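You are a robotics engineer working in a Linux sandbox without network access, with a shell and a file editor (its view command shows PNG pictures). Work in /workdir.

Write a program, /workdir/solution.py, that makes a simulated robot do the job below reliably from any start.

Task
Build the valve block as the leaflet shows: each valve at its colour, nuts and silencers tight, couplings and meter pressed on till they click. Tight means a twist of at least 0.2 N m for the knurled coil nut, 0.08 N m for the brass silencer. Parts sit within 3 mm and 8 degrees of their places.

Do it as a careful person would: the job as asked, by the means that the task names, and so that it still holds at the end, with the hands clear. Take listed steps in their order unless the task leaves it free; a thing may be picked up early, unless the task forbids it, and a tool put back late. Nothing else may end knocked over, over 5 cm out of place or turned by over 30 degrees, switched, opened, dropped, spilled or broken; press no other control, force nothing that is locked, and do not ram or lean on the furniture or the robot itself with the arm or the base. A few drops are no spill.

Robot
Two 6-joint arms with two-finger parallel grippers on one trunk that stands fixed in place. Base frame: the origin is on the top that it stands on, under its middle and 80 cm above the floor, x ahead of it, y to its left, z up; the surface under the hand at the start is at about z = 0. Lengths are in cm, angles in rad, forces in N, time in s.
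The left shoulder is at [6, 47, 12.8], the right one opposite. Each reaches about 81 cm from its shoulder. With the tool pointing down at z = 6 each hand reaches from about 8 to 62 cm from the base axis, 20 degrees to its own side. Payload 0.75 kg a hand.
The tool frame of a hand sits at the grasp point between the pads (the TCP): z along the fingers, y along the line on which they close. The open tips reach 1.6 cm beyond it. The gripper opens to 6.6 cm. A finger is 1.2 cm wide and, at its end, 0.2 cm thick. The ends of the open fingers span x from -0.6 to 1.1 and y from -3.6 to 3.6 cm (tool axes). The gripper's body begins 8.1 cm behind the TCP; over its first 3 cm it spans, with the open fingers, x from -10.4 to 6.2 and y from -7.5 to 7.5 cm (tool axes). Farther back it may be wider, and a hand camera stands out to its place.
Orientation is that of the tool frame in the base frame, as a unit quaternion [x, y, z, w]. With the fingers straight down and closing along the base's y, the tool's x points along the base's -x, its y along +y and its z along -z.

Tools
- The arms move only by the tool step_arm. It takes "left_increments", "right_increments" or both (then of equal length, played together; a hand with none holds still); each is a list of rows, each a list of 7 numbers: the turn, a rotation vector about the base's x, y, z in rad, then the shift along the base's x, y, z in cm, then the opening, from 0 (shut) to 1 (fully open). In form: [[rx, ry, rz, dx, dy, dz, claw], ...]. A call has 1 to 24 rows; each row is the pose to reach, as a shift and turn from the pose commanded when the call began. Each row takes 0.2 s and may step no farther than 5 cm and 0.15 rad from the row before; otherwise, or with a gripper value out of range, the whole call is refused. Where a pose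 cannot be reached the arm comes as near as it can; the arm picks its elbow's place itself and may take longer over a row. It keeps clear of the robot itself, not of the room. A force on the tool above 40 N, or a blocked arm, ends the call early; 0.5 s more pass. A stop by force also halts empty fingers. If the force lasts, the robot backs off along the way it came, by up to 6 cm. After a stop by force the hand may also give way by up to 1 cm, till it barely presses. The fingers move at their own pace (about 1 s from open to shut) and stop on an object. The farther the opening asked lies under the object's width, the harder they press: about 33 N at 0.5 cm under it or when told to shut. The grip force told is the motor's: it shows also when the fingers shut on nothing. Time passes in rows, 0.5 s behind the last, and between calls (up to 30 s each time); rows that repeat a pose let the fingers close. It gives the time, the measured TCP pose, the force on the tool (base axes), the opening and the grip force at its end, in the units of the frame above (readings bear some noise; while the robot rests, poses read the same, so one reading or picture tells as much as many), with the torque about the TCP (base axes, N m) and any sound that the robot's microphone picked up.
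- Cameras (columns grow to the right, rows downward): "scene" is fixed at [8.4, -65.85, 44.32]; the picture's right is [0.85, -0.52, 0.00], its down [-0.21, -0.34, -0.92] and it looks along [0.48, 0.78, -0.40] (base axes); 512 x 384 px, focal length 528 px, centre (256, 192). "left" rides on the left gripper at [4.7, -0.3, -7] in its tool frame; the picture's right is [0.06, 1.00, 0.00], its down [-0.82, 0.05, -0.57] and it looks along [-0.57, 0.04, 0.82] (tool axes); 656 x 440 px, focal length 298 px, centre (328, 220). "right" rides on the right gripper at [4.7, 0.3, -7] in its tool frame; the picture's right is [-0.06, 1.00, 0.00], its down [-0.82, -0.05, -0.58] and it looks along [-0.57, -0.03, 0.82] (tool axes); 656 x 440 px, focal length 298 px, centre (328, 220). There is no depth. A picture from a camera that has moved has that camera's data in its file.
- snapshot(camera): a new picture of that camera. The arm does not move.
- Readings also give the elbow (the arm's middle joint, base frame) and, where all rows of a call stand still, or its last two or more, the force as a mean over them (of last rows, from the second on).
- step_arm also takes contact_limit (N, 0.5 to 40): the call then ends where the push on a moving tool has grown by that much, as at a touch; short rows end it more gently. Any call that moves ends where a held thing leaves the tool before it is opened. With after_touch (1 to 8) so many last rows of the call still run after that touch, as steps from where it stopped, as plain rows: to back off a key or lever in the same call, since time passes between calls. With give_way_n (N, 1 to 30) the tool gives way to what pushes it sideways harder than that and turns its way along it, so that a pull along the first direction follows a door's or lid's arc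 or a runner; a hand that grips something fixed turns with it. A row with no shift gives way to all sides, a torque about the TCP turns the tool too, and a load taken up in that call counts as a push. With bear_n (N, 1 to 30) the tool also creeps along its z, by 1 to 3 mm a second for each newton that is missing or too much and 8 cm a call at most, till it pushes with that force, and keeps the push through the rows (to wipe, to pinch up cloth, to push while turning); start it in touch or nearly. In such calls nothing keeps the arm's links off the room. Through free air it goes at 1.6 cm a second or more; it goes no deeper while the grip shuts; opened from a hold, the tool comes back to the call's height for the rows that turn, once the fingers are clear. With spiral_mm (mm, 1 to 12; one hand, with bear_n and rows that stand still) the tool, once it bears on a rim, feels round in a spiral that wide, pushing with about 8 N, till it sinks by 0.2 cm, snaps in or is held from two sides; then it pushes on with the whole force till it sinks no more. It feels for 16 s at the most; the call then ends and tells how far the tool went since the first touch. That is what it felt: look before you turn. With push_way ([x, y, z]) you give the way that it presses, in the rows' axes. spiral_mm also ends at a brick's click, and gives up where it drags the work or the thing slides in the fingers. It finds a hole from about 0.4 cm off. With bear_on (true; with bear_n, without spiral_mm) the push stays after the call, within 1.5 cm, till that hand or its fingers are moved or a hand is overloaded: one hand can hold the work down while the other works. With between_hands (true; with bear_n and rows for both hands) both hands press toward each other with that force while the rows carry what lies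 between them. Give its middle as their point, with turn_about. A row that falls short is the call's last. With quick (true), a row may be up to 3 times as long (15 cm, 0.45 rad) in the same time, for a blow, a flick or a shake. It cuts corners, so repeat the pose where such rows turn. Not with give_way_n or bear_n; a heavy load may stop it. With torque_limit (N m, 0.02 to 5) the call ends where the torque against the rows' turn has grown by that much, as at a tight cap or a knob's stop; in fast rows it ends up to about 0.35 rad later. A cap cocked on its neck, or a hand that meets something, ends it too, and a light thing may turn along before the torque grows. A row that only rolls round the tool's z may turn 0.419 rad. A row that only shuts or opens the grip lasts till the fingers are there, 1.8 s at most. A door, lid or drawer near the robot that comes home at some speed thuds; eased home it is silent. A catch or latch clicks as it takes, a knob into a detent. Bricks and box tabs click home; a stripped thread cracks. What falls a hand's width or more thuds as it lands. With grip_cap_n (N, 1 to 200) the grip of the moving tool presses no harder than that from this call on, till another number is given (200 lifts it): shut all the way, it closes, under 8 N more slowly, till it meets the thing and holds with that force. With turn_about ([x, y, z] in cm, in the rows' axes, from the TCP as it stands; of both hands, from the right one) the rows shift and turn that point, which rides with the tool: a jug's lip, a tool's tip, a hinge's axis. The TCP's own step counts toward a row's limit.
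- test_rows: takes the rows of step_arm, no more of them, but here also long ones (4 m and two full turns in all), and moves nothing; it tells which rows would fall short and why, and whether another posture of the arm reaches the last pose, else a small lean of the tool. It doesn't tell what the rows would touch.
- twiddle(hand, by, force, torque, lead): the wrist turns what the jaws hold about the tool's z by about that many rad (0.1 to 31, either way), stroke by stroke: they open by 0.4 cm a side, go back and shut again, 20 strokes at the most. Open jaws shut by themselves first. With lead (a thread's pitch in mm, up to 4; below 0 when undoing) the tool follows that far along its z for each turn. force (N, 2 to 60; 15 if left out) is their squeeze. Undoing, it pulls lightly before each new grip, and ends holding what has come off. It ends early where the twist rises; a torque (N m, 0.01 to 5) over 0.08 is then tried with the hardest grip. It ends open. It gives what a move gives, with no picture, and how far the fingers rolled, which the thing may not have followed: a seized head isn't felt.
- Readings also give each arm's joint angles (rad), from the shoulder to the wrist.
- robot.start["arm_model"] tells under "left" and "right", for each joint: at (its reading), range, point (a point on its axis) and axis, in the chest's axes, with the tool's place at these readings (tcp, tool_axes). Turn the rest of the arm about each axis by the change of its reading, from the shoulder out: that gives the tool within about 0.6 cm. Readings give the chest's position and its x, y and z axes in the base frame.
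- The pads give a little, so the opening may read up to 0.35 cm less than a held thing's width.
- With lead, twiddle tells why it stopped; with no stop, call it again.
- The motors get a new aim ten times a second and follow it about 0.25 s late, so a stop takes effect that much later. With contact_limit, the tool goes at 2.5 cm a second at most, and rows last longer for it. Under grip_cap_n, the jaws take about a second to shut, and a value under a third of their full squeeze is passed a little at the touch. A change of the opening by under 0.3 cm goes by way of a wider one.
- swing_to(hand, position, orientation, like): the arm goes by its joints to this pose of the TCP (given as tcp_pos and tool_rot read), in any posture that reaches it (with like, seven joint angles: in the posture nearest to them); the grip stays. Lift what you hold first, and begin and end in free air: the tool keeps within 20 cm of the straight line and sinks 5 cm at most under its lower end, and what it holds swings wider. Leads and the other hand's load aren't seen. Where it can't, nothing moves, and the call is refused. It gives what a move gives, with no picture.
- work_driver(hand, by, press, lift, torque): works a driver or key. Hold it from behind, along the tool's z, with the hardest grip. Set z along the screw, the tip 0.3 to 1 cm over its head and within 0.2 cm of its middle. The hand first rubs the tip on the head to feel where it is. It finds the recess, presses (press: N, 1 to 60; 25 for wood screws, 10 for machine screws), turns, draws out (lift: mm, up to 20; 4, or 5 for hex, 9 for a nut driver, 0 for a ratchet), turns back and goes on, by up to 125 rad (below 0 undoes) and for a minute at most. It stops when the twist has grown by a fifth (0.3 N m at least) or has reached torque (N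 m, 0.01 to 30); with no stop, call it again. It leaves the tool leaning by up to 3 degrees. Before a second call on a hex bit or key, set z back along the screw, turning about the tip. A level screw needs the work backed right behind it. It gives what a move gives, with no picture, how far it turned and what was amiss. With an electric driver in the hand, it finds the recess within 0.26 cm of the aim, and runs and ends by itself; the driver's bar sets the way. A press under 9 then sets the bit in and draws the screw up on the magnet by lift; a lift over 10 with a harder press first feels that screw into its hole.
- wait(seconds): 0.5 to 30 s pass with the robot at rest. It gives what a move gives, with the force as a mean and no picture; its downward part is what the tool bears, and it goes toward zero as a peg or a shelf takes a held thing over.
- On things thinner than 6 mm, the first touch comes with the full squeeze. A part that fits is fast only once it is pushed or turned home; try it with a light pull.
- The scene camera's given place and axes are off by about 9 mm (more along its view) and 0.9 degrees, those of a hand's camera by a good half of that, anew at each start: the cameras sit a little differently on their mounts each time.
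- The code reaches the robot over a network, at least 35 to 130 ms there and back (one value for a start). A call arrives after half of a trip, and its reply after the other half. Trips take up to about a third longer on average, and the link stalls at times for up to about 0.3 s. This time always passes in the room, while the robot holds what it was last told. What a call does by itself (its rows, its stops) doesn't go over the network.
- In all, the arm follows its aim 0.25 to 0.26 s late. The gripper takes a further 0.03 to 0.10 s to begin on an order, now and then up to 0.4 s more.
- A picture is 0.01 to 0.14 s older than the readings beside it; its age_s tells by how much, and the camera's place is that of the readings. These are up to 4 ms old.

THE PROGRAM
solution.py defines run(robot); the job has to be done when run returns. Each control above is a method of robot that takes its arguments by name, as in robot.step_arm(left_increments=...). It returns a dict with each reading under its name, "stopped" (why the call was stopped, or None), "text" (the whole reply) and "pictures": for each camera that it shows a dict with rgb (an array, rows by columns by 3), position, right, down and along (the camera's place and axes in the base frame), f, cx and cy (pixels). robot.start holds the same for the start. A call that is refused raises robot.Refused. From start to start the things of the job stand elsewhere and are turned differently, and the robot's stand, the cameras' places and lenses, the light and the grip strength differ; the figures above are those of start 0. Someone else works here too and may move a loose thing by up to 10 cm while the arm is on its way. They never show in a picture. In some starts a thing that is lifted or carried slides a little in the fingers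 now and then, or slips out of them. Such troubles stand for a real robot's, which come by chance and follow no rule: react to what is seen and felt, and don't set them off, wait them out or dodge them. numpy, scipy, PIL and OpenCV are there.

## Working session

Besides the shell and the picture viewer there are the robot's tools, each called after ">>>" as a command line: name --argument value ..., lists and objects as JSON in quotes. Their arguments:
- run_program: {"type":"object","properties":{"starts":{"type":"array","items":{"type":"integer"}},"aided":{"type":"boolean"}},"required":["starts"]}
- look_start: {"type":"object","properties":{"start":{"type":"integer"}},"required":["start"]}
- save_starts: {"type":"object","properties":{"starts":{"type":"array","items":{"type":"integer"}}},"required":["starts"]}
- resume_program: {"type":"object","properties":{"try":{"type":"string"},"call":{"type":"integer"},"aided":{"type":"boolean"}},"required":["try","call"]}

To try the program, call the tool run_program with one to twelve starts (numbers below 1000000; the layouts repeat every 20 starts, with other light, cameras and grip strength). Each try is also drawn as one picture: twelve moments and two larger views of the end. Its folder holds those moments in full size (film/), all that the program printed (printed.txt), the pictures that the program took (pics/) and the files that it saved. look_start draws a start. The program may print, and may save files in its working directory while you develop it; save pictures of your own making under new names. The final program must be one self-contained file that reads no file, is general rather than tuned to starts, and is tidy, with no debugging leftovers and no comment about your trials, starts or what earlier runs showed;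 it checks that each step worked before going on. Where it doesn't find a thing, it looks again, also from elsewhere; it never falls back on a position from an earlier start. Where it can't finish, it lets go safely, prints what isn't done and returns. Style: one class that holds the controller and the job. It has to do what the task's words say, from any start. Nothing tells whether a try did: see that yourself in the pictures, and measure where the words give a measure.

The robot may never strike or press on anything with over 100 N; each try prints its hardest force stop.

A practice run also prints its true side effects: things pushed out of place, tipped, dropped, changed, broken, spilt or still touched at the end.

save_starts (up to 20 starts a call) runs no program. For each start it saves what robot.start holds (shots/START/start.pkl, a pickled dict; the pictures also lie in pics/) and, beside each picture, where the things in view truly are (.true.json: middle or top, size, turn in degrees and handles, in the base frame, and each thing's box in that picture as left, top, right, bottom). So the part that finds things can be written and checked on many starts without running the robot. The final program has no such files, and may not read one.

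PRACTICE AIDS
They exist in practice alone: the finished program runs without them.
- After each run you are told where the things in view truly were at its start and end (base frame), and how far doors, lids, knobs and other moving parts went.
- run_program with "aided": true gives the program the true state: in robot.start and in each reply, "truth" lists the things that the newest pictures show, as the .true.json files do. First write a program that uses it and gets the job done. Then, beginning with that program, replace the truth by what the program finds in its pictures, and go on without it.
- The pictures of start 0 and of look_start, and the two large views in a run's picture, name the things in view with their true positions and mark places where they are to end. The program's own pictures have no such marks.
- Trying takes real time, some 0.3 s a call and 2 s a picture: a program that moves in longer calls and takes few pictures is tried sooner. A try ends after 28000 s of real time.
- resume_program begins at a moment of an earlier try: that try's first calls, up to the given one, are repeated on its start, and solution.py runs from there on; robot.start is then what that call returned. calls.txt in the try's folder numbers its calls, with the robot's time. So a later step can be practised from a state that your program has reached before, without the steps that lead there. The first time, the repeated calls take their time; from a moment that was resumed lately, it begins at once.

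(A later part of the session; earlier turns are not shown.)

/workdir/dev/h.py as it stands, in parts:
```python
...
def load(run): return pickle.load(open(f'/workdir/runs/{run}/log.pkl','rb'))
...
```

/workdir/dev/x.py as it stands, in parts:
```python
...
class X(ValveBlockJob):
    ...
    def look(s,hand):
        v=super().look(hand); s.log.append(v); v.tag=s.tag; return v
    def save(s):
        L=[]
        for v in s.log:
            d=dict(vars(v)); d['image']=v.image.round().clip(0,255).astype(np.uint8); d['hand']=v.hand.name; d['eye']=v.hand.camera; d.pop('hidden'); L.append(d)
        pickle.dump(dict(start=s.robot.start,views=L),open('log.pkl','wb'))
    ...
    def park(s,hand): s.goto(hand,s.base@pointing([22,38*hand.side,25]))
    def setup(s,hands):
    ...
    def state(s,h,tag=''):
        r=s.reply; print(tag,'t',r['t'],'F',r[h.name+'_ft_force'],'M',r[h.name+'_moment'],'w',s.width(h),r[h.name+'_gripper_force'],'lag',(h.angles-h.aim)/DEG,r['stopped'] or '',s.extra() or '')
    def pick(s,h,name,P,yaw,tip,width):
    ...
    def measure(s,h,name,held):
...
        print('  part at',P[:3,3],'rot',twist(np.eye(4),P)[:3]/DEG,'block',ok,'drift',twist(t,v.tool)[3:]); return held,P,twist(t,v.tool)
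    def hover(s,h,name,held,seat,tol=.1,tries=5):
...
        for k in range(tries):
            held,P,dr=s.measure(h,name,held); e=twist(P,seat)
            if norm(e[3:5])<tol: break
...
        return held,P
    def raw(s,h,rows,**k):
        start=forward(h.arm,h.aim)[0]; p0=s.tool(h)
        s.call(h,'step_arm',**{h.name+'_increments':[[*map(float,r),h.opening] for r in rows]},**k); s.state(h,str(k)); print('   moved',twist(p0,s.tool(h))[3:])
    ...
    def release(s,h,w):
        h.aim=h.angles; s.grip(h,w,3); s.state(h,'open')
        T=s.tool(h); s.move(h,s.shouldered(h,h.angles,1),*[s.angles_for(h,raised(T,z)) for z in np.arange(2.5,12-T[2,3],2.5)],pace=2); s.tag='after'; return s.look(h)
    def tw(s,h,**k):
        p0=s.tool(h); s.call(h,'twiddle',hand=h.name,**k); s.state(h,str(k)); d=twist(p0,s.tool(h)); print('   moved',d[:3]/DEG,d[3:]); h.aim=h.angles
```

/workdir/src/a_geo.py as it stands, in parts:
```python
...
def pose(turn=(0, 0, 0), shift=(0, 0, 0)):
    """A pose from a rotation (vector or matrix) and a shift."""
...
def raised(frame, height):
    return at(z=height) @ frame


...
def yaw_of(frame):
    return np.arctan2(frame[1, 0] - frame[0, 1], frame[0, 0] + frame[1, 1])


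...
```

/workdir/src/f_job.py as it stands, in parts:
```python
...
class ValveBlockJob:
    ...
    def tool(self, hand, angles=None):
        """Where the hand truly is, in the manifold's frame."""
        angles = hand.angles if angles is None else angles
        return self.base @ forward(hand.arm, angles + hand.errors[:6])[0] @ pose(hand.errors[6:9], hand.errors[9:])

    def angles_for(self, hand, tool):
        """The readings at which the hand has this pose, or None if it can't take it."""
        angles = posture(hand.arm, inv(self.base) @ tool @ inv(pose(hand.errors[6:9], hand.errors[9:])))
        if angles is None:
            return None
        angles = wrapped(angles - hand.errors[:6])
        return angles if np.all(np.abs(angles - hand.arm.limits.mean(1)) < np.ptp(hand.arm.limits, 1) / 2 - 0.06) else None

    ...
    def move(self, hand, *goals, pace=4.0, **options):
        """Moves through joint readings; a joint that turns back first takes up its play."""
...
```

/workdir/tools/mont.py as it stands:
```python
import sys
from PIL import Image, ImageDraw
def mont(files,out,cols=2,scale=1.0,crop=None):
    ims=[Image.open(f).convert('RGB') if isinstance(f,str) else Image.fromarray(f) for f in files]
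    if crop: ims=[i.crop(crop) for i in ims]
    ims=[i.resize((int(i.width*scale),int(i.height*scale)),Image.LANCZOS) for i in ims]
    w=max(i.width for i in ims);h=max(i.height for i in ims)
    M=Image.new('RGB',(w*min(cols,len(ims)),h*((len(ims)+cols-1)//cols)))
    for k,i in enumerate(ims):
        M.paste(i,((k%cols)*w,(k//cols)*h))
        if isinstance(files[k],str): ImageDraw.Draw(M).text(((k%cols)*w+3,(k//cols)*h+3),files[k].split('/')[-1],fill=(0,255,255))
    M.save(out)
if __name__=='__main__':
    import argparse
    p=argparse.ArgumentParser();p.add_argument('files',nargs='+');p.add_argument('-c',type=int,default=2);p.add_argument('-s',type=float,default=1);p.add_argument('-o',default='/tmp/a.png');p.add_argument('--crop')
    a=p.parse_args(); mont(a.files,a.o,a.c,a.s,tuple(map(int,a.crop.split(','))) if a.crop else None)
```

```bash
cd /workdir; cat src/f_job.py; cat dev/h.py
```

```text
# ---------------------------------------------------------------- the controller and the job

PLAY = np.array([0.3, 1.5, 0.5, 0.4, 0.45, 0.4]) * DEG   # command that a joint's friction takes up when it turns back


class ValveBlockJob:
    """Calibrates both arms on the manifold, then fetches, fits and checks one part after the other."""

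    def __init__(self, robot):
        self.robot = robot
        self.reply = robot.start
        self.base = np.eye(4)   # the robot's base in the manifold's frame
        self.scene = manifold()
        self.hands = [self.new_hand("left", 1), self.new_hand("right", -1)]

    def new_hand(self, name, side):
        start = self.robot.start
        arm = arm_of(start, name)
        tool = self.read_pose(name)
        angles = inverse(arm, tool, arm.home)
        mount = inv(tool) @ self.camera_pose(start["pictures"][name])
        return SimpleNamespace(name=name, side=side, arm=arm, angles=angles, aim=angles, slack=np.zeros(6),
                               opening=1.0, mount=mount, camera=mount, errors=np.zeros(12), sightings=[])

    # ------------------------------------------------------------ readings

    def read_pose(self, name):
        return pose(Rotation.from_quat(self.reply[name + "_tool_rot"]).as_matrix(), self.reply[name + "_tcp_pos"])

    @staticmethod
    def camera_pose(picture):
        axes = np.transpose([picture["right"], picture["down"], picture["along"]])
        return pose(Rotation.from_matrix(axes).as_matrix(), picture["position"])

    def width(self, hand):
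        return self.reply[hand.name + "_grip_width"]

    def note_pose(self, hand, tool):
        angles = inverse(hand.arm, tool, hand.angles)
        if angles is None:
            angles = np.array(self.reply[hand.name + "_joint angles"])[JOINTS]
        hand.slack = hand.slack - (angles - hand.angles)
        hand.angles = angles

    def tool(self, hand, angles=None):
        """Where the hand truly is, in the manifold's frame."""
        angles = hand.angles if angles is None else angles
        return self.base @ forward(hand.arm, angles + hand.errors[:6])[0] @ pose(hand.errors[6:9], hand.errors[9:])

    def angles_for(self, hand, tool):
        """The readings at which the hand has this pose, or None if it can't take it."""
        angles = posture(hand.arm, inv(self.base) @ tool @ inv(pose(hand.errors[6:9], hand.errors[9:])))
        if angles is None:
            return None
        angles = wrapped(angles - hand.errors[:6])
        return angles if np.all(np.abs(angles - hand.arm.limits.mean(1)) < np.ptp(hand.arm.limits, 1) / 2 - 0.06) else None

    # ------------------------------------------------------------ moving

    def call(self, hand, control, **arguments):
        self.reply = getattr(self.robot, control)(**arguments)
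        self.note_pose(hand, self.read_pose(hand.name))
        return self.reply

    def play(self, hand, aims, **options):
        """Commands these joint angles row by row; tells whether all rows ran."""
        for first in range(0, len(aims), 24):
            part = aims[first:first + 24]
            start = forward(hand.arm, hand.aim)[0]
            rows = [[*twist(start, forward(hand.arm, aim)[0]).tolist(), hand.opening] for aim in part]
            hand.slack = hand.slack + part[-1] - hand.aim
            hand.aim = part[-1]
            self.call(hand, "step_arm", **{hand.name + "_increments": rows}, **options)
            hand.slack = hand.slack.clip(-PLAY / 2, PLAY / 2)
            if self.reply["stopped"] or "out of reach" in self.reply["text"]:
                hand.aim, hand.slack = hand.angles, np.zeros(6)
                return False
        return True

    def rows_to(self, hand, start, end, pace):
        """Eases from one set of joint angles to another, by at most pace cm a row."""
        span = twist(forward(hand.arm, start)[0], forward(hand.arm, end)[0])
        turn = max(norm(span[:3]), np.abs(end - start).max())
        count = int(np.ceil(max(norm(span[3:]) / pace, turn / min(0.125, 0.05 * pace), 0.3) * 1.1 + 0.6))
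        while True:
            shares = np.cumsum(np.minimum(np.minimum(np.arange(1, count + 1), np.arange(count, 0, -1)), 2.5))
            aims = [start + (end - start) * share / shares[-1] for share in shares]
            frames = [forward(hand.arm, aim)[0] for aim in [start] + aims]
            steps = np.array([twist(a, b) for a, b in zip(frames, frames[1:])])
            if norm(steps[:, :3], axis=1).max() < 0.14 and norm(steps[:, 3:], axis=1).max() < 4.7:
                return aims
            count += 1

    def move(self, hand, *goals, pace=4.0, **options):
        """Moves through joint readings; a joint that turns back first takes up its play."""
        aims, lead, slack = [], hand.aim - hand.angles, hand.slack
        for start, goal in zip([hand.angles, *goals], goals):
            needed = np.where(np.abs(goal - start) > 0.04 * DEG, np.sign(goal - start) * 0.45 * PLAY, slack)
            lead, slack = lead + needed - slack, needed
            aims += self.rows_to(hand, start + lead, goal + lead, pace)
        return self.play(hand, aims, **options)

    @staticmethod
    def shouldered(hand, angles, height):
        """These angles, with the hand lifted by the shoulder alone, which doesn't make it sway."""
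        return angles + np.eye(6)[1] * height / forward(hand.arm, angles)[1][5, 1]

    # ------------------------------------------------------------ seeing

    def look(self, hand):
        """A picture of the hand's camera, taken at rest."""
        for _ in range(4):
            before = forward(hand.arm, hand.angles)[0]
            picture = self.robot.snapshot(camera=hand.name)["pictures"][hand.name]
            tool = self.camera_pose(picture) @ inv(hand.mount)
            self.note_pose(hand, tool)
            if norm(tool[:3, 3] - before[:3, 3]) < 0.13:
                break
        view = SimpleNamespace(image=cv2.GaussianBlur(picture["rgb"].astype(np.float32), (0, 0), 0.7),
                               focal=picture["f"], centre=np.array([picture["cx"], picture["cy"]]) - 0.5,
                               hand=hand, angles=hand.angles, width=self.width(hand))
        self.frame_view(view)
        return view

    def frame_view(self, view):
        view.tool = self.tool(view.hand, view.angles)
        view.camera = view.tool @ view.hand.camera
        view.hidden = silhouette(view, fingers(view.width), inv(view.hand.camera), 4)

    def calibrate_camera(self, hand, views):
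        """Finds the camera's true place on the hand from the fingers, which alone stay sharp in a mean of views."""
        mean = SimpleNamespace(**{**vars(views[0]), "image": np.mean([view.image for view in views], 0)})
        fits = [fit([(mean, inv(hand.mount), None)], fingers(mean.width), np.eye(4), [0.5 * DEG] * 3 + [0.4] * 3,
                    (30, 15, 8, 4, 2), at(x, 0, z)) for x in (-0.6, 0, 0.6) for z in (-0.8, 0, 0.8)]
        best = max(fits, key=lambda found: found.score)
        hand.camera = inv(best.pose) @ hand.mount
        return best.score > 0.8

    def calibrate_arms(self):
        """Fits the base's place and each arm's errors to all sightings of the manifold."""
        spread = np.r_[0.15 * DEG, 0.15 * DEG, 1, 30, 30, 30, np.tile([2 * DEG] * 6 + [0.3 * DEG] * 3 + [0.06] * 3, 2)]
        noise = np.array([0.25 * DEG] * 3 + [0.08] * 3)
        for tolerance in (100, 30, 8, 4, 4):
            level = np.r_[np.cross(UP, self.base[:3, 2])[:2], np.zeros(4)]
            information = np.diag(spread ** -2.0)
            pull = -information @ np.r_[level, self.hands[0].errors, self.hands[1].errors]
            for index, hand in enumerate(self.hands):
                for angles, seen in hand.sightings:
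                    tool = self.tool(hand, angles)
                    slope = np.zeros((6, 30))
                    slope[:, :6] = np.eye(6)
                    slope[3:, :3] = np.cross(np.eye(3), tool[:3, 3]).T
                    joints = np.kron(np.eye(2), self.base[:3, :3]) @ forward(hand.arm, angles + hand.errors[:6])[1]
                    slope[:, 6 + 12 * index:18 + 12 * index] = np.c_[joints, np.kron(np.eye(2), tool[:3, :3])]
                    slope, miss = slope / noise[:, None], twist(tool, seen) / noise
                    trust = 1 / (1 + (norm(miss) / tolerance) ** 2)
                    information += trust * slope.T @ slope
                    pull += trust * slope.T @ miss
            change = np.linalg.solve(information, pull)
            self.base = pose(change[:3], change[3:6]) @ self.base
            for hand, errors in zip(self.hands, change[6:].reshape(2, 12)):
                hand.errors = hand.errors + errors

    def sight_manifold(self, view, search=False):
        """Corrects a view's pose by the manifold in it; tells whether that could be seen."""
        block = None
        if view.hand.sightings:
            found = fit([(view, inv(view.camera), view.hidden)], self.scene, np.eye(4), [1 * DEG] * 3 + [0.5] * 3,
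                        (12, 6, 3, 2))
            if found.score > 0.55 and found.count > 120:
                block = found.pose
        if block is None and search:
            block = find_manifold(view, inv(self.base) @ view.camera, self.scene)
            if block is not None:
                if not any(hand.sightings for hand in self.hands):
                    self.base = inv(at(*block[:3, 3], yaw_of(block)))
                    self.frame_view(view)
                block = self.base @ block
        if block is None:
            return False
        view.tool, view.camera = inv(block) @ view.tool, inv(block) @ view.camera
        return True

    def follow_manifold(self, view):
        """Shifts the job's frame to where a view shows the manifold, whose board may slide."""
        expected = view.tool
        if not self.sight_manifold(view):
            return False
        turn = twist(expected, view.tool)[2]
        self.base = at(*view.tool[:3, 3], turn) @ at(*-expected[:3, 3]) @ self.base
        return True
"dev helpers: loads the source pieces into one namespace"
import glob,pickle,sys,os,time
_files=sorted(glob.glob('/workdir/src/*.py'))
for _f in _files: exec(compile(open(_f).read(),_f,'exec'))
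sys.path.insert(0,'/workdir/tools')
from mont import mont
np.set_printoptions(precision=2,suppress=True,linewidth=200)
def campose(p): return pose(Rotation.from_matrix(np.array([p['right'],p['down'],p['along']]).T).as_matrix(),p['position'])
def rT(read,h): return pose(Rotation.from_quat(read[h+'_tool_rot']).as_matrix(),read[h+'_tcp_pos'])
def mkview(p): return SimpleNamespace(image=cv2.GaussianBlur(p['rgb'].astype(np.float32),(0,0),.7),focal=p['f'],centre=np.array([p['cx'],p['cy']])-.5,rgb=p['rgb'])
def draw(view,frame,edges,sc=2,im=None,gamma=.7):
    if im is None: im=cv2.resize((255*(np.clip(view.image,0,255)/255.)**gamma).astype(np.uint8),None,fx=sc,fy=sc,interpolation=cv2.INTER_CUBIC)
    for u,e,w in zip(project(view,apply(frame,edges.points)),edges.miss,edges.sharp):
        cv2.circle(im,(int((u[0]+.5)*sc),int((u[1]+.5)*sc)),1,(0,255,0) if abs(e)<.9 and w>.3 else (255,0,255) if w>.3 else (0,120,255),-1)
    return im
def load(run): return pickle.load(open(f'/workdir/runs/{run}/log.pkl','rb'))
def views(run):
    D=load(run); V=[]
    for d in D['views']:
        v=SimpleNamespace(**d); v.image=v.image.astype(np.float32); v.hidden=silhouette(v,fingers(v.width),inv(v.eye),4); V.append(v)
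    return D,V
```

```bash
cd /workdir; cat dev/x.py; cat solution.py; cat tools/sv.py
```

```text
from h import *
import functools
class X(ValveBlockJob):
    def __init__(s,robot):
        super().__init__(robot); s.log=[]; s.tag=''
    def look(s,hand):
        v=super().look(hand); s.log.append(v); v.tag=s.tag; return v
    def save(s):
        L=[]
        for v in s.log:
            d=dict(vars(v)); d['image']=v.image.round().clip(0,255).astype(np.uint8); d['hand']=v.hand.name; d['eye']=v.hand.camera; d.pop('hidden'); L.append(d)
        pickle.dump(dict(start=s.robot.start,views=L),open('log.pkl','wb'))
    def goto(s,hand,T,**k): return s.move(hand,s.angles_for(hand,T),**k)
    def park(s,hand): s.goto(hand,s.base@pointing([22,38*hand.side,25]))
    def setup(s,hands):
        for h in s.hands: s.park(h)
        for h in hands:
            V=[]
            for x,y,p in((29,30,0),(41,30,12),(38,13,15),(29,10,0)):
                s.goto(h,s.base@pointing([x,y*h.side,23],0,p*DEG)); V.append(s.look(h))
            print('camera',s.calibrate_camera(h,V),twist(h.mount,h.camera))
            for v in V[::-1]:
                s.frame_view(v)
                if s.sight_manifold(v,True): h.sightings.append((v.angles,v.tool)); s.calibrate_arms()
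            for yaw,pi,ro,dist in((0,0,0,24),(0,28,0,23),(0,10,-25,26),(-55,0,0,23),(-100,28,0,28)):
                T=pointing([0,0,0],yaw*h.side*DEG,pi*DEG,ro*h.side*DEG); T[:3,3]=np.array([-2,0,0])-T[:3,:3]@(np.array([-.2,0,.98])*dist+[4.7,0,-7]); T[2,3]=max(T[2,3],13.5)
                while s.angles_for(h,T) is None: w=s.base[:3,:3]@wrist_offset(h.arm,inv(s.base)@T); T[:2,3]-=w[:2]/norm(w[:2])
                s.goto(h,T); v=s.look(h); t=v.tool; ok=s.sight_manifold(v,True); d=twist(t,v.tool); print(ok,d[:3]/DEG,d[3:])
                if ok: h.sightings.append((v.angles,v.tool)); s.calibrate_arms()
            print(inv(s.base)[:3,3],yaw_of(s.base)/DEG,h.errors[:6]/DEG)
            s.park(h)
    def seen(s,h):
        v=s.look(h); ok=s.sight_manifold(v); assert ok; return v
    def extra(s): return [l for l in s.reply['text'].split('\n') if not l.startswith(('left_','right_','chest','t:','left joints','right joints','stopped'))]
    def settle(s,h,T,tol=(.12,.15),tries=6,verbose=True):
        goal=s.angles_for(h,T); es=[]
        for k in range(tries+1):
            e=twist(s.tool(h),T); es.append(e[3:])
            if norm(e[3:5])<tol[0] and abs(e[5])<tol[1] and norm(e[:3])<1.2*DEG or k==tries: break
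            d=goal-h.angles; d=np.where(abs(d)>.1*DEG,d*.8,0)
            s.move(h,h.angles+d)
        if verbose: print('  settle',*es)
    def part(s,v,name,guess,spread=None,reaches=(14,8,5,3,2)):
        return fit([(v,inv(v.camera),v.hidden)],MODELS[name],guess,spread or [1*DEG,1*DEG,.3,1,1,.3],reaches)
    def grip(s,h,o,n=1,**k):
        h.opening=float(np.clip(o/6.6,0,1)); s.play(h,[h.aim]*n,**k)
    def state(s,h,tag=''):
        r=s.reply; print(tag,'t',r['t'],'F',r[h.name+'_ft_force'],'M',r[h.name+'_moment'],'w',s.width(h),r[h.name+'_gripper_force'],'lag',(h.angles-h.aim)/DEG,r['stopped'] or '',s.extra() or '')
    def pick(s,h,name,P,yaw,tip,width):
        G=lambda P:at(*P[:3,3],yaw_of(P) if 'valve' in name or name=='gasket' else 0)@pointing([0,0,tip+1.55],yaw)@at(-.3 if name=='gasket' else 0)
        T=raised(G(P),5.5); up=T.copy(); up[2,3]=13; h.opening=min(1,(width+2)/6.6)
        while s.angles_for(h,up) is None: w=s.base[:3,:3]@wrist_offset(h.arm,inv(s.base)@up); up[:2,3]-=w[:2]/norm(w[:2])
        s.move(h,s.angles_for(h,up),s.angles_for(h,T))
        s.tag=name+' pre'; v=s.look(h); r=s.part(v,name,P); print(name,'score',round(r.score,2),twist(P,r.pose)[3:],'arrive',twist(s.tool(h),T)[3:]); P=r.pose
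        s.goto(h,raised(G(P),2),pace=1.5); s.settle(h,raised(G(P),2),(.25,.5),2)
        s.goto(h,G(P),pace=1); s.settle(h,G(P),(.15,.15),4)
        s.tag=name+' at'; v=s.look(h); r=s.part(v,name,P); print(' at score',round(r.score,2),twist(P,r.pose)[3:],'in hand',(inv(v.tool)@r.pose)[:3,3]); held=inv(v.tool)@r.pose
        s.grip(h,0); s.state(h,'shut')
        s.move(h,s.shouldered(h,h.angles,1.2),s.angles_for(h,raised(G(P),4)),pace=1.5); s.move(h,s.angles_for(h,up)); s.state(h,'up')
        return s.inhand(h,name,held)[0]
    def inhand(s,h,name,held,v=None):
        s.tag=name+' held'; v=v or s.look(h)
        r=fit([(v,inv(h.camera),v.hidden)],MODELS[name],held,[3*DEG]*3+[.5]*3,(16,8,4,3,2)); d=twist(pose((0,np.pi,0)),r.pose)
        print(' held score',round(r.score,2),d[:3]/DEG,d[3:]); return r.pose,v
    def measure(s,h,name,held):
        s.tag=name+' fit'; v=s.look(h); held,_=s.inhand(h,name,held,v); v.hidden=v.hidden|silhouette(v,MODELS[name],inv(h.camera)@held,4); t=v.tool; ok=s.follow_manifold(v); P=v.tool@held
        print('  part at',P[:3,3],'rot',twist(np.eye(4),P)[:3]/DEG,'block',ok,'drift',twist(t,v.tool)[3:]); return held,P,twist(t,v.tool)
    def hover(s,h,name,held,seat,tol=.1,tries=5):
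        T=seat@inv(held); up=T.copy(); up[2,3]=max(12,T[2,3]+1); s.goto(h,up); s.goto(h,raised(T,1.5)); s.goto(h,raised(T,.4),pace=1); s.settle(h,T,(.2,.3),3)
        for k in range(tries):
            held,P,dr=s.measure(h,name,held); e=twist(P,seat)
            if norm(e[3:5])<tol: break
            s.settle(h,seat@inv(held),(tol*.8,.3),3)
        return held,P
    def raw(s,h,rows,**k):
        start=forward(h.arm,h.aim)[0]; p0=s.tool(h)
        s.call(h,'step_arm',**{h.name+'_increments':[[*map(float,r),h.opening] for r in rows]},**k); s.state(h,str(k)); print('   moved',twist(p0,s.tool(h))[3:])
    def probe(s,h):
        "finds the commanded pose by going up and down"
        pass
    def release(s,h,w):
        h.aim=h.angles; s.grip(h,w,3); s.state(h,'open')
        T=s.tool(h); s.move(h,s.shouldered(h,h.angles,1),*[s.angles_for(h,raised(T,z)) for z in np.arange(2.5,12-T[2,3],2.5)],pace=2); s.tag='after'; return s.look(h)
    def tw(s,h,**k):
        p0=s.tool(h); s.call(h,'twiddle',hand=h.name,**k); s.state(h,str(k)); d=twist(p0,s.tool(h)); print('   moved',d[:3]/DEG,d[3:]); h.aim=h.angles
import sys; sys.path.insert(0,'/workdir/dev')
from x import *
def run(robot):
    s=X(robot); L,R=s.hands; s.setup([L,R])
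    def insert(h,name,held,seat,top,force=6,spiral=5):
        held,P=s.hover(h,name,held,raised(seat,top-seat[2,3]+.4),tries=3)
        s.raw(h,[[0]*6]*2,bear_n=force,spiral_mm=spiral); h.aim=h.angles
        held,P,_=s.measure(h,name,held); return held,P
    def down(h,name,held,P,z):
        if P[2,3]>z+.9:
            s.raw(h,[[0]*6]*int(min(24,(P[2,3]-z)*4+2)),bear_n=6); h.aim=h.angles; s.measure(h,name,held)
    try:
        h=L; held=s.pick(h,'gasket',at(12.1,19.5,-1.5),0,-.15,3.2)
        held,P=insert(h,'gasket',held,at(0,0,0),7.02); down(h,'gasket',held,P,0); s.release(h,4.6)
        held=s.pick(h,'yellow valve',at(6.1,32.8,-3.1,-65*DEG),0,.9,3.2)
        held,P=insert(h,'yellow valve',held,at(0,0,.6),7.02); down(h,'yellow valve',held,P,.6); s.release(h,4.6)
        s.park(L); h=R
        held=s.pick(h,'coil',at(15.2,2,-2.2),0,.9,3.0) if 0 else s.pick(h,'coil',at(20.9,-26.2,-3.1),0,.9,3.0)
        held,P=insert(h,'coil',held,at(0,0,3.2),7.02); down(h,'coil',held,P,3.2); s.release(h,4.4)
        held=s.pick(h,'nut',at(13.2,-17.4,-2.2),0,.45,2.6)
        held,P=insert(h,'nut',held,at(0,0,5.8),7.02,4,3)
        s.tw(h,by=3,force=15,lead=1.25); s.tag='nut tw'; s.look(h)
        for k in range(3):
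            s.tw(h,by=31,force=15,lead=1.25,torque=.3); v=s.look(h); print('tool',s.tool(h)[:3,3],yaw_of(s.tool(h)@pose((0,np.pi,0)))/DEG)
            if s.reply['stopped']: break
        s.release(h,4.4)
        held=s.pick(h,'coupling',at(8.1,-11.5,-2.2),0,1.2,1.6)
        held,P=insert(h,'coupling',held,at(-4.6,0,.3),1.42,6,4)
        for f in(12,20,30):
            s.raw(h,[[0]*6]*8,bear_n=f); h.aim=h.angles; s.measure(h,'coupling',held)
        s.release(h,3)
        held=s.pick(h,'silencer',at(-5.8,-22.2,-2.2),0,1.0,1.6)
        held,P=insert(h,'silencer',held,at(-4.1,-11.8,0),.81,4,3)
        for k in range(3):
            s.tw(h,by=31,force=15,lead=1.25,torque=.12); s.tag='sil tw'; v=s.look(h); print('tool',s.tool(h)[:3,3],yaw_of(s.tool(h)@pose((0,np.pi,0)))/DEG)
            if s.reply['stopped']: break
        s.release(h,3)
    finally: s.save()
import sys,pickle; sys.path.insert(0,'/workdir/tools')
from mont import mont
import cv2,numpy as np
L=pickle.load(open('/workdir/runs/'+sys.argv[1]+'/log.pkl','rb'))['views']
if len(sys.argv)==2: print([(i,v['tag']) for i,v in enumerate(L)]); sys.exit()
idx=eval(sys.argv[2]); cols=int(sys.argv[3]); sc=float(sys.argv[4])
crop=tuple(map(int,sys.argv[5].split(','))) if len(sys.argv)>5 else None
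ims=[]
for i in idx:
    im=(255*(L[i]['image']/255.)**.75).astype(np.uint8)
    if crop: im=im[crop[1]:crop[3],crop[0]:crop[2]].copy()
    im=cv2.resize(im,None,fx=sc,fy=sc,interpolation=cv2.INTER_CUBIC if sc>1 else cv2.INTER_AREA)
    cv2.putText(im,f"{i} {L[i]['tag']}",(3,14),0,0.5,(0,255,255),1); ims.append(im)
mont(ims,'/tmp/a.png',cols)
```

```bash
cd /workdir; sed -i 's/def call(self, hand, control, \*\*arguments):/def call(self, hand, control, \/, **arguments):/' src/f_job.py; python3 tools/sv.py 010_start9; cat runs/010_start9/printed.txt | tail -60; python3 --version
```

```text
[(0, ''), (1, ''), (2, ''), (3, ''), (4, ''), (5, ''), (6, ''), (7, ''), (8, ''), (9, ''), (10, ''), (11, ''), (12, ''), (13, ''), (14, ''), (15, ''), (16, ''), (17, ''), (18, 'gasket pre'), (19, 'gasket at'), (20, 'gasket held'), (21, 'gasket fit'), (22, 'gasket fit'), (23, 'gasket fit'), (24, 'gasket fit'), (25, 'gasket fit'), (26, 'after'), (27, 'yellow valve pre'), (28, 'yellow valve at'), (29, 'yellow valve held'), (30, 'yellow valve fit'), (31, 'yellow valve fit'), (32, 'after'), (33, 'coil pre'), (34, 'coil at'), (35, 'coil held'), (36, 'coil fit'), (37, 'coil fit'), (38, 'coil fit'), (39, 'coil fit'), (40, 'coil fit'), (41, 'after'), (42, 'nut pre'), (43, 'nut at'), (44, 'nut held'), (45, 'nut fit'), (46, 'nut fit')]
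 held score 0.92 [ 1.01 -1.35  0.01] [ 0.03 -0.05  2.45]
  settle [ 0.    0.05 -0.41] [-0.09 -0.02  0.1 ]
 held score 0.78 [ 0.22 -1.36 -0.05] [ 0.05 -0.01  2.42]
  part at [0.06 0.06 7.28] rot [0.61 0.19 0.01] block True drift [ 0.02  0.02 -0.05]
{'bear_n': 6, 'spiral_mm': 5} t 123.5 F [-0.5, -1.0, 3.8] M [0.18, 0.16, 0.02] w 3.1 31.1 lag [  0.11   0.59  14.81  -0.14 -15.39  -0.02]  ['the left tool went since the first touch: [-0.04, 0.0, -4.81]']
   moved [-0.02  0.08 -6.31]
 held score 0.57 [ 0.45 -1.79  0.13] [ 0.04 -0.02  2.44]
  part at [ 0.05 -0.    0.93] rot [-1.07 -1.04  0.02] block True drift [-0.02 -0.06 -0.04]
open t 125.2 F [-3.0, 4.7, 0.4] M [-0.18, -0.17, -0.03] w 4.6 0.0 lag [-0.38  0.2  -0.19  0.04  0.19 -0.06]  
coil score 0.85 [-0.17 -0.06  0.02] arrive [ 0.19 -0.04  0.19]
  settle [0.03 0.   0.14]
  settle [0.16 0.08 0.2 ] [0.17 0.09 0.28] [0.2  0.05 0.28] [0.17 0.1  0.19] [0.13 0.11 0.18]
 at score 0.82 [ 0.02 -0.05  0.01] in hand [-0.2   0.09  2.26]
shut t 141.6 F [-7.5, -3.4, 0.5] M [0.1, 0.02, -0.01] w 2.86 31.2 lag [-0.03  0.29  0.35  0.41  0.3  -0.45]  
up t 144.7 F [-0.9, -0.4, -5.6] M [0.18, -0.14, 0.04] w 2.86 31.0 lag [-0.32  1.75  0.    0.84  0.16 -0.63]  
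 held score 0.77 [-0.28  0.82  2.34] [-0.19  0.01  2.36]
  settle [ 0.05  0.02 -0.17]
 held score 0.73 [-0.43  0.99  2.65] [-0.19  0.01  2.37]
  part at [-0.18 -0.04  7.59] rot [-0.23  0.38 -0.32] block True drift [-0.1   0.02  0.02]
  settle [ 0.17  0.03 -0.17] [-0.04  0.08  0.1 ] [-0.16  0.13  0.02] [ 0.11  0.22 -0.01]
 held score 0.75 [-0.4   0.98  2.65] [-0.19  0.01  2.36]
  part at [-0.13 -0.25  7.44] rot [-0.47 -0.48 -0.07] block True drift [-0.03  0.02  0.03]
  settle [ 0.15  0.23 -0.02] [ 0.11 -0.05 -0.33] [ 0.02  0.05 -0.17]
 held score 0.74 [-0.58  0.99  3.33] [-0.19  0.02  2.36]
  part at [-0.01 -0.07  7.54] rot [-0.03 -0.25 -0.67] block True drift [-0.01 -0.01 -0.03]
{'bear_n': 6, 'spiral_mm': 5} t 158.8 F [2.2, 8.8, 5.4] M [-0.15, 0.05, -0.02] w 2.86 31.1 lag [-0.12  1.61  1.33  0.16 -2.   -0.44] stopped in row 2 (right hand): it sank and bears again, or is held from two sides; the commanded pose is now the measured one ['the right tool went since the first touch: [0.03, 0.04, -1.22]']
   moved [ 0.13  0.22 -1.89]
 held score 0.76 [-0.37  0.96  3.91] [-0.2   0.01  2.37]
  part at [0.09 0.07 5.64] rot [-0.71  0.25 -1.1 ] block True drift [ 0.01 -0.04  0.  ]
{'bear_n': 6} t 161.9 F [3.3, 7.6, 11.3] M [-0.37, 0.16, -0.03] w 2.86 30.8 lag [ 0.02 -0.06  0.12 -0.05 -0.21 -0.08]  
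   moved [0.03 0.05 0.  ]
 held score 0.73 [-0.18  0.99  4.34] [-0.2   0.01  2.37]
  part at [0.09 0.09 5.64] rot [-0.76  0.08 -1.57] block True drift [-0. -0.  0.]
open t 163.6 F [-3.1, -6.4, 0.0] M [0.19, -0.16, 0.02] w 4.36 0.0 lag [-0.06  0.19 -0.21 -0.09 -0.14 -0.12]  
nut score 0.75 [-0.2   0.    0.12] arrive [0.01 0.17 0.89]
  settle [0.23 0.14 0.81] [0.16 0.13 0.85] [0.18 0.14 0.81]
  settle [-0.15 -0.18 -0.38] [-0.02 -0.05 -0.06]
 at score 0.68 [ 0.02 -0.03 -0.08] in hand [-0.01 -0.07  2.11]
shut t 174.4 F [-1.4, -1.7, 3.3] M [0.17, -0.01, -0.04] w 2.48 30.8 lag [-0.05 -0.27  0.45  0.43 -0.71 -0.18]  
up t 177.5 F [1.6, 1.4, -4.7] M [0.05, -0.17, 0.0] w 2.48 31.0 lag [ 0.03  1.6   0.84  0.17 -0.61 -0.08]  
 held score 0.55 [ 0.67 -6.2   6.8 ] [0.13 0.   1.81]
  settle [ 0.01  0.06 -0.36] [0.05 0.03 0.  ]
 held score 0.42 [ -0.09 -10.63   6.64] [0.01 0.03 1.86]
  part at [-0.01 -0.03  7.34] rot [ 0.85 -4.87  0.09] block True drift [-0.05 -0.03 -0.03]
{'bear_n': 4, 'spiral_mm': 3} t 201.2 F [-9.6, -27.7, 5.1] M [-0.02, -0.01, -0.01] w 2.47 30.4 lag [ 0.31  1.11  1.74 -0.49 -1.83  2.17]  ['the right tool went since the first touch: [-0.18, -0.07, -0.09]']
   moved [-0.2   0.06 -0.64]
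 held score 0.55 [ -0.26 -16.83   6.19] [-0.17 -0.01  1.92]
  part at [0.08 0.05 6.62] rot [  0.8  -11.51  -0.68] block True drift [0.11 0.06 0.01]
Traceback (most recent call last):
  File "solution.py", line 22, in run
    s.tw(h,by=3,force=15,lead=1.25); s.tag='nut tw'; s.look(h)
    ~~~~^^^^^^^^^^^^^^^^^^^^^^^^^^^
  File "/workdir/dev/x.py", line 85, in tw
    p0=s.tool(h); s.call(h,'twiddle',hand=h.name,**k); s.state(h,str(k)); d=twist(p0,s.tool(h)); print('   moved',d[:3]/DEG,d[3:]); h.aim=h.angles
                  ~~~~~~^^^^^^^^^^^^^^^^^^^^^^^^^^^^^
TypeError: ValveBlockJob.call() got multiple values for argument 'hand'
Python 3.13.15
```

```bash
cd /workdir; ls shots | head -30; python3 -c "
import json,glob
f=sorted(glob.glob('shots/9/pics/*.true.json')); print(f)
for g in f[:3]:
    d=json.load(open(g)); print(g); 
    for t in (d if isinstance(d,list) else d.get('things',d)): print('  ',t)
" | cut -c1-330; python3 tools/sv.py 010_start9 "[42,43,44,45,46]" 3 2.5 230,120,430,320
```

```text
0
1
10
11
12
13
14
15
16
17
18
19
2
3
4
5
6
7
8
9
['shots/9/pics/000_left.true.json', 'shots/9/pics/000_right.true.json', 'shots/9/pics/000_scene.true.json']
shots/9/pics/000_left.true.json
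   {'name': 'valve gasket', 'centre': [42.1, 26.0, 3.3], 'size': [3.2, 4.1, 0.6], 'yaw': -90.0, 'tilt': 0, 'foot_top_z': [3.0, 3.6]}
   {'name': 'blue valve', 'centre': [29.2, 22.4, 3.6], 'size': [3.2, 4.1, 2.6], 'yaw': 127.0, 'tilt': 0, 'foot_top_z': [2.3, 4.9], 'box': [443, 78, 495, 134]}
   {'name': 'solenoid coil', 'centre': [51.8, -3.9, 2.7], 'size': [3.0, 3.0, 2.6], 'yaw': 2.0, 'tilt': 0, 'foot_top_z': [1.4, 4.0], 'box': [223, 241, 248, 268]}
   {'name': 'valve gasket', 'centre': [42.1, 19.5, 3.3], 'size': [3.2, 4.1, 0.6], 'yaw': -90.0, 'tilt': 0, 'foot_top_z': [3.0, 3.6], 'box': [397, 194, 428, 225]}
   {'name': 'yellow valve', 'centre': [36.1, 32.8, 2.7], 'size': [3.2, 4.1, 2.6], 'yaw': -155.0, 'tilt': 0, 'foot_top_z': [1.4, 4.0], 'box': [509, 151, 559, 192]}
   {'name': 'solenoid coil', 'centre': [45.2, 2.0, 3.6], 'size': [3.0, 3.0, 2.6], 'yaw': 57.0, 'tilt': 0, 'foot_top_z': [2.3, 4.9], 'box': [261, 208, 287, 238]}
   {'name': 'valve gasket', 'centre': [42.1, 13.0, 3.3], 'size': [3.2, 4.1, 0.6], 'yaw': -90.0, 'tilt': 0, 'foot_top_z': [3.0, 3.6], 'box': [347, 190, 377, 222]}
   {'name': 'red valve', 'centre': [20.7, 27.9, 3.6], 'size': [3.2, 4.1, 2.6], 'yaw': -161.0, 'tilt': 0, 'foot_top_z': [2.3, 4.9], 'box': [528, 0, 600, 38]}
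   {'name': 'solenoid coil', 'centre': [50.9, -26.2, 2.7], 'size': [3.0, 3.0, 2.6], 'yaw': -126.0, 'tilt': 0, 'foot_top_z': [1.4, 4.0]}
   {'name': 'knurled coil nut', 'centre': [43.2, -17.4, 3.0], 'size': [2.6, 2.6, 1.5], 'yaw': -58.0, 'tilt': 0, 'foot_top_z': [2.3, 3.8], 'box': [106, 188, 129, 200]}
   {'name': 'outlet coupling', 'centre': [38.1, -11.5, 3.6], 'size': [1.6, 1.6, 2.6], 'yaw': -57.0, 'tilt': 0, 'foot_top_z': [2.3, 4.9], 'box': [143, 155, 167, 176]}
   {'name': 'knurled coil nut', 'centre': [43.9, -22.3, 3.0], 'size': [2.6, 2.6, 1.5], 'yaw': 159.0, 'tilt': 0, 'foot_top_z': [2.3, 3.8], 'box': [67, 191, 95, 209]}
   {'name': 'outlet coupling', 'centre': [31.2, -20.6, 3.6], 'size': [1.6, 1.6, 2.6], 'yaw': 120.0, 'tilt': 0, 'foot_top_z': [2.3, 4.9], 'box': [29, 86, 65, 107]}
   {'name': 'knurled coil nut', 'centre': [39.6, -27.9, 3.0], 'size': [2.6, 2.6, 1.5], 'yaw': 90.0, 'tilt': 0, 'foot_top_z': [2.3, 3.8], 'box': [2, 155, 34, 178]}
   {'name': 'outlet coupling', 'centre': [35.0, -27.1, 3.6], 'size': [1.6, 1.6, 2.6], 'yaw': -90.0, 'tilt': 0, 'foot_top_z': [2.3, 4.9], 'box': [0, 119, 20, 138]}
   {'name': 'brass silencer', 'centre': [24.2, -22.2, 3.8], 'size': [1.9, 1.6, 3.0], 'yaw': -109.0, 'tilt': 0, 'foot_top_z': [2.3, 5.3], 'box': [0, 0, 17, 23]}
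shots/9/pics/000_right.true.json
   {'name': 'valve gasket', 'centre': [42.1, 26.0, 3.3], 'size': [3.2, 4.1, 0.6], 'yaw': -90.0, 'tilt': 0, 'foot_top_z': [3.0, 3.6]}
   {'name': 'blue valve', 'centre': [29.2, 22.4, 3.6], 'size': [3.2, 4.1, 2.6], 'yaw': 127.0, 'tilt': 0, 'foot_top_z': [2.3, 4.9]}
   {'name': 'solenoid coil', 'centre': [51.8, -3.9, 2.7], 'size': [3.0, 3.0, 2.6], 'yaw': 2.0, 'tilt': 0, 'foot_top_z': [1.4, 4.0], 'box': [449, 246, 474, 278]}
   {'name': 'valve gasket', 'centre': [42.1, 19.5, 3.3], 'size': [3.2, 4.1, 0.6], 'yaw': -90.0, 'tilt': 0, 'foot_top_z': [3.0, 3.6]}
   {'name': 'yellow valve', 'centre': [36.1, 32.8, 2.7], 'size': [3.2, 4.1, 2.6], 'yaw': -155.0, 'tilt': 0, 'foot_top_z': [1.4, 4.0]}
   {'name': 'solenoid coil', 'centre': [45.2, 2.0, 3.6], 'size': [3.0, 3.0, 2.6], 'yaw': 57.0, 'tilt': 0, 'foot_top_z': [2.3, 4.9], 'box': [516, 219, 539, 233]}
   {'name': 'valve gasket', 'centre': [42.1, 13.0, 3.3], 'size': [3.2, 4.1, 0.6], 'yaw': -90.0, 'tilt': 0, 'foot_top_z': [3.0, 3.6], 'box': [640, 157, 656, 172]}
   {'name': 'red valve', 'centre': [20.7, 27.9, 3.6], 'size': [3.2, 4.1, 2.6], 'yaw': -161.0, 'tilt': 0, 'foot_top_z': [2.3, 4.9]}
   {'name': 'solenoid coil', 'centre': [50.9, -26.2, 2.7], 'size': [3.0, 3.0, 2.6], 'yaw': -126.0, 'tilt': 0, 'foot_top_z': [1.4, 4.0], 'box': [269, 251, 296, 283]}
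   {'name': 'knurled coil nut', 'centre': [43.2, -17.4, 3.0], 'size': [2.6, 2.6, 1.5], 'yaw': -58.0, 'tilt': 0, 'foot_top_z': [2.3, 3.8], 'box': [337, 198, 361, 223]}
   {'name': 'outlet coupling', 'centre': [38.1, -11.5, 3.6], 'size': [1.6, 1.6, 2.6], 'yaw': -57.0, 'tilt': 0, 'foot_top_z': [2.3, 4.9], 'box': [397, 151, 417, 174]}
   {'name': 'knurled coil nut', 'centre': [43.9, -22.3, 3.0], 'size': [2.6, 2.6, 1.5], 'yaw': 159.0, 'tilt': 0, 'foot_top_z': [2.3, 3.8], 'box': [294, 207, 317, 231]}
   {'name': 'outlet coupling', 'centre': [31.2, -20.6, 3.6], 'size': [1.6, 1.6, 2.6], 'yaw': 120.0, 'tilt': 0, 'foot_top_z': [2.3, 4.9], 'box': [294, 86, 314, 108]}
   {'name': 'knurled coil nut', 'centre': [39.6, -27.9, 3.0], 'size': [2.6, 2.6, 1.5], 'yaw': 90.0, 'tilt': 0, 'foot_top_z': [2.3, 3.8], 'box': [234, 175, 261, 201]}
   {'name': 'outlet coupling', 'centre': [35.0, -27.1, 3.6], 'size': [1.6, 1.6, 2.6], 'yaw': -90.0, 'tilt': 0, 'foot_top_z': [2.3, 4.9], 'box': [231, 134, 254, 157]}
   {'name': 'brass silencer', 'centre': [24.2, -22.2, 3.8], 'size': [1.9, 1.6, 3.0], 'yaw': -109.0, 'tilt': 0, 'foot_top_z': [2.3, 5.3], 'box': [258, 0, 285, 17]}
shots/9/pics/000_scene.true.json
   {'name': 'valve gasket', 'centre': [42.1, 26.0, 3.3], 'size': [3.2, 4.1, 0.6], 'yaw': -90.0, 'tilt': 0, 'foot_top_z': [3.0, 3.6], 'box': [181, 257, 211, 272]}
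   {'name': 'blue valve', 'centre': [29.2, 22.4, 3.6], 'size': [3.2, 4.1, 2.6], 'yaw': 127.0, 'tilt': 0, 'foot_top_z': [2.3, 4.9], 'box': [262, 255, 291, 281]}
   {'name': 'solenoid coil', 'centre': [51.8, -3.9, 2.7], 'size': [3.0, 3.0, 2.6], 'yaw': 2.0, 'tilt': 0, 'foot_top_z': [1.4, 4.0], 'box': [217, 199, 230, 214]}
   {'name': 'valve gasket', 'centre': [42.1, 19.5, 3.3], 'size': [3.2, 4.1, 0.6], 'yaw': -90.0, 'tilt': 0, 'foot_top_z': [3.0, 3.6], 'box': [200, 243, 228, 256]}
   {'name': 'yellow valve', 'centre': [36.1, 32.8, 2.7], 'size': [3.2, 4.1, 2.6], 'yaw': -155.0, 'tilt': 0, 'foot_top_z': [1.4, 4.0], 'box': [196, 280, 219, 310]}
   {'name': 'solenoid coil', 'centre': [45.2, 2.0, 3.6], 'size': [3.0, 3.0, 2.6], 'yaw': 57.0, 'tilt': 0, 'foot_top_z': [2.3, 4.9], 'box': [232, 207, 246, 222]}
   {'name': 'valve gasket', 'centre': [42.1, 13.0, 3.3], 'size': [3.2, 4.1, 0.6], 'yaw': -90.0, 'tilt': 0, 'foot_top_z': [3.0, 3.6], 'box': [217, 231, 243, 242]}
   {'name': 'red valve', 'centre': [20.7, 27.9, 3.6], 'size': [3.2, 4.1, 2.6], 'yaw': -161.0, 'tilt': 0, 'foot_top_z': [2.3, 4.9], 'box': [306, 279, 332, 311]}
   {'name': 'solenoid coil', 'centre': [50.9, -26.2, 2.7], 'size': [3.0, 3.0, 2.6], 'yaw': -126.0, 'tilt': 0, 'foot_top_z': [1.4, 4.0], 'box': [257, 177, 268, 189]}
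   {'name': 'knurled coil nut', 'centre': [43.2, -17.4, 3.0], 'size': [2.6, 2.6, 1.5], 'yaw': -58.0, 'tilt': 0, 'foot_top_z': [2.3, 3.8], 'box': [272, 189, 283, 197]}
   {'name': 'outlet coupling', 'centre': [38.1, -11.5, 3.6], 'size': [1.6, 1.6, 2.6], 'yaw': -57.0, 'tilt': 0, 'foot_top_z': [2.3, 4.9], 'box': [286, 194, 293, 207]}
   {'name': 'knurled coil nut', 'centre': [43.9, -22.3, 3.0], 'size': [2.6, 2.6, 1.5], 'yaw': 159.0, 'tilt': 0, 'foot_top_z': [2.3, 3.8], 'box': [276, 184, 286, 191]}
   {'name': 'outlet coupling', 'centre': [31.2, -20.6, 3.6], 'size': [1.6, 1.6, 2.6], 'yaw': 120.0, 'tilt': 0, 'foot_top_z': [2.3, 4.9], 'box': [324, 188, 330, 199]}
   {'name': 'knurled coil nut', 'centre': [39.6, -27.9, 3.0], 'size': [2.6, 2.6, 1.5], 'yaw': 90.0, 'tilt': 0, 'foot_top_z': [2.3, 3.8], 'box': [298, 181, 308, 188]}
   {'name': 'outlet coupling', 'centre': [35.0, -27.1, 3.6], 'size': [1.6, 1.6, 2.6], 'yaw': -90.0, 'tilt': 0, 'foot_top_z': [2.3, 4.9]}
   {'name': 'brass silencer', 'centre': [24.2, -22.2, 3.8], 'size': [1.9, 1.6, 3.0], 'yaw': -109.0, 'tilt': 0, 'foot_top_z': [2.3, 5.3], 'box': [352, 188, 359, 201]}
```

View /tmp/a.png

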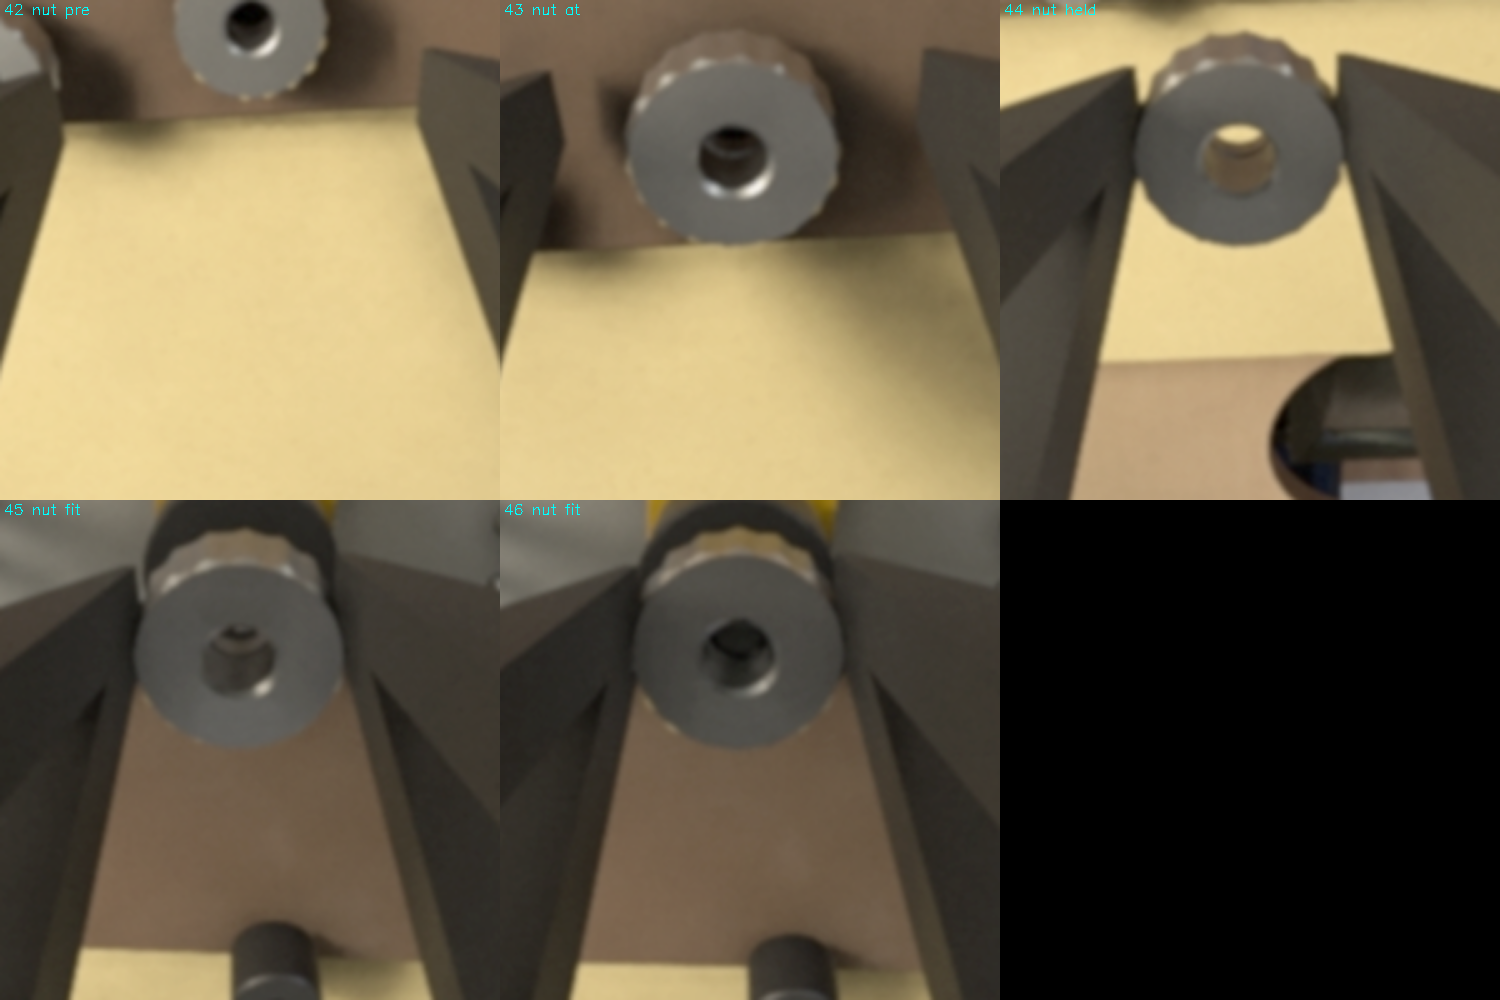

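```bash
cd /workdir; python3 - <<'E'
import re
s=open('dev/x.py').read()
s=s.replace("held,[3*DEG]*3+[.5]*3,(16,8,4,3,2))","held,[3*DEG]*3+[.5]*3 if 'valve' in name or name=='gasket' else [.05*DEG]*3+[.3]*3,(16,8,4,3,2))")
open('dev/x.py','w').write(s)
E
cat > solution.py <<'E'
import sys; sys.path.insert(0,'/workdir/dev')
from x import *
def run(robot):
    s=X(robot); L,R=s.hands; s.setup([L,R])
    def insert(h,name,held,seat,top,force=6,spiral=5):
        held,P=s.hover(h,name,held,raised(seat,top-seat[2,3]+.4),tries=3)
        s.raw(h,[[0]*6]*(2 if spiral else 8),bear_n=force,**({'spiral_mm':spiral} if spiral else {})); h.aim=h.angles
        held,P,_=s.measure(h,name,held); return held,P
    def down(h,name,held,P,z):
        if P[2,3]>z+.9:
            T=s.tool(h); T[:2,3]-=P[:2,3]
            s.move(h,*[s.angles_for(h,raised(T,-d)) for d in np.linspace(0,P[2,3]-z-.3,4)[1:]],pace=.6); s.state(h,'down'); s.measure(h,name,held)
    try:
        h=L; held=s.pick(h,'gasket',at(12.1,19.5,-1.5),0,-.15,3.2)
        held,P=insert(h,'gasket',held,at(0,0,0),7.02); down(h,'gasket',held,P,0); s.release(h,4.6)
        held=s.pick(h,'yellow valve',at(6.1,32.8,-3.1,-65*DEG),0,.9,3.2)
        held,P=insert(h,'yellow valve',held,at(0,0,.6),7.02); down(h,'yellow valve',held,P,.6); s.release(h,4.6)
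        s.park(L); h=R
        held=s.pick(h,'coil',at(20.9,-26.2,-3.1),0,.9,3.0)
        held,P=insert(h,'coil',held,at(0,0,3.2),7.02); down(h,'coil',held,P,3.2); s.release(h,4.4)
        held=s.pick(h,'nut',at(13.2,-17.4,-2.2),0,.45,2.6)
        held,P=insert(h,'nut',held,at(0,0,5.8),7.02,4,0)
        s.tw(h,by=3,force=15,lead=1.25); s.tag='nut tw'; s.look(h)
        for k in range(3):
            s.tw(h,by=31,force=15,lead=1.25,torque=.3); v=s.look(h); print(s.reply['text']); print('tool',s.tool(h)[:3,3],yaw_of(s.tool(h)@pose((0,np.pi,0)))/DEG)
            if s.reply['stopped']: break
        s.release(h,4.4)
        held=s.pick(h,'coupling',at(8.1,-11.5,-2.2),0,1.2,1.6)
        held,P=insert(h,'coupling',held,at(-4.6,0,.3),1.42,4,0)
        for f in(8,12,20,30):
            s.raw(h,[[0]*6]*8,bear_n=f); h.aim=h.angles; s.measure(h,'coupling',held)
        s.release(h,3)
        held=s.pick(h,'silencer',at(-5.8,-22.2,-2.2),0,1.0,1.6)
        held,P=insert(h,'silencer',held,at(-4.1,-11.8,0),.81,4,0)
        for k in range(3):
            s.tw(h,by=31,force=15,lead=1.25,torque=.12); s.tag='sil tw'; v=s.look(h); print('tool',s.tool(h)[:3,3],yaw_of(s.tool(h)@pose((0,np.pi,0)))/DEG)
            if s.reply['stopped']: break
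        s.release(h,3)
    finally: s.save()
E
```

```text
(no output)
```

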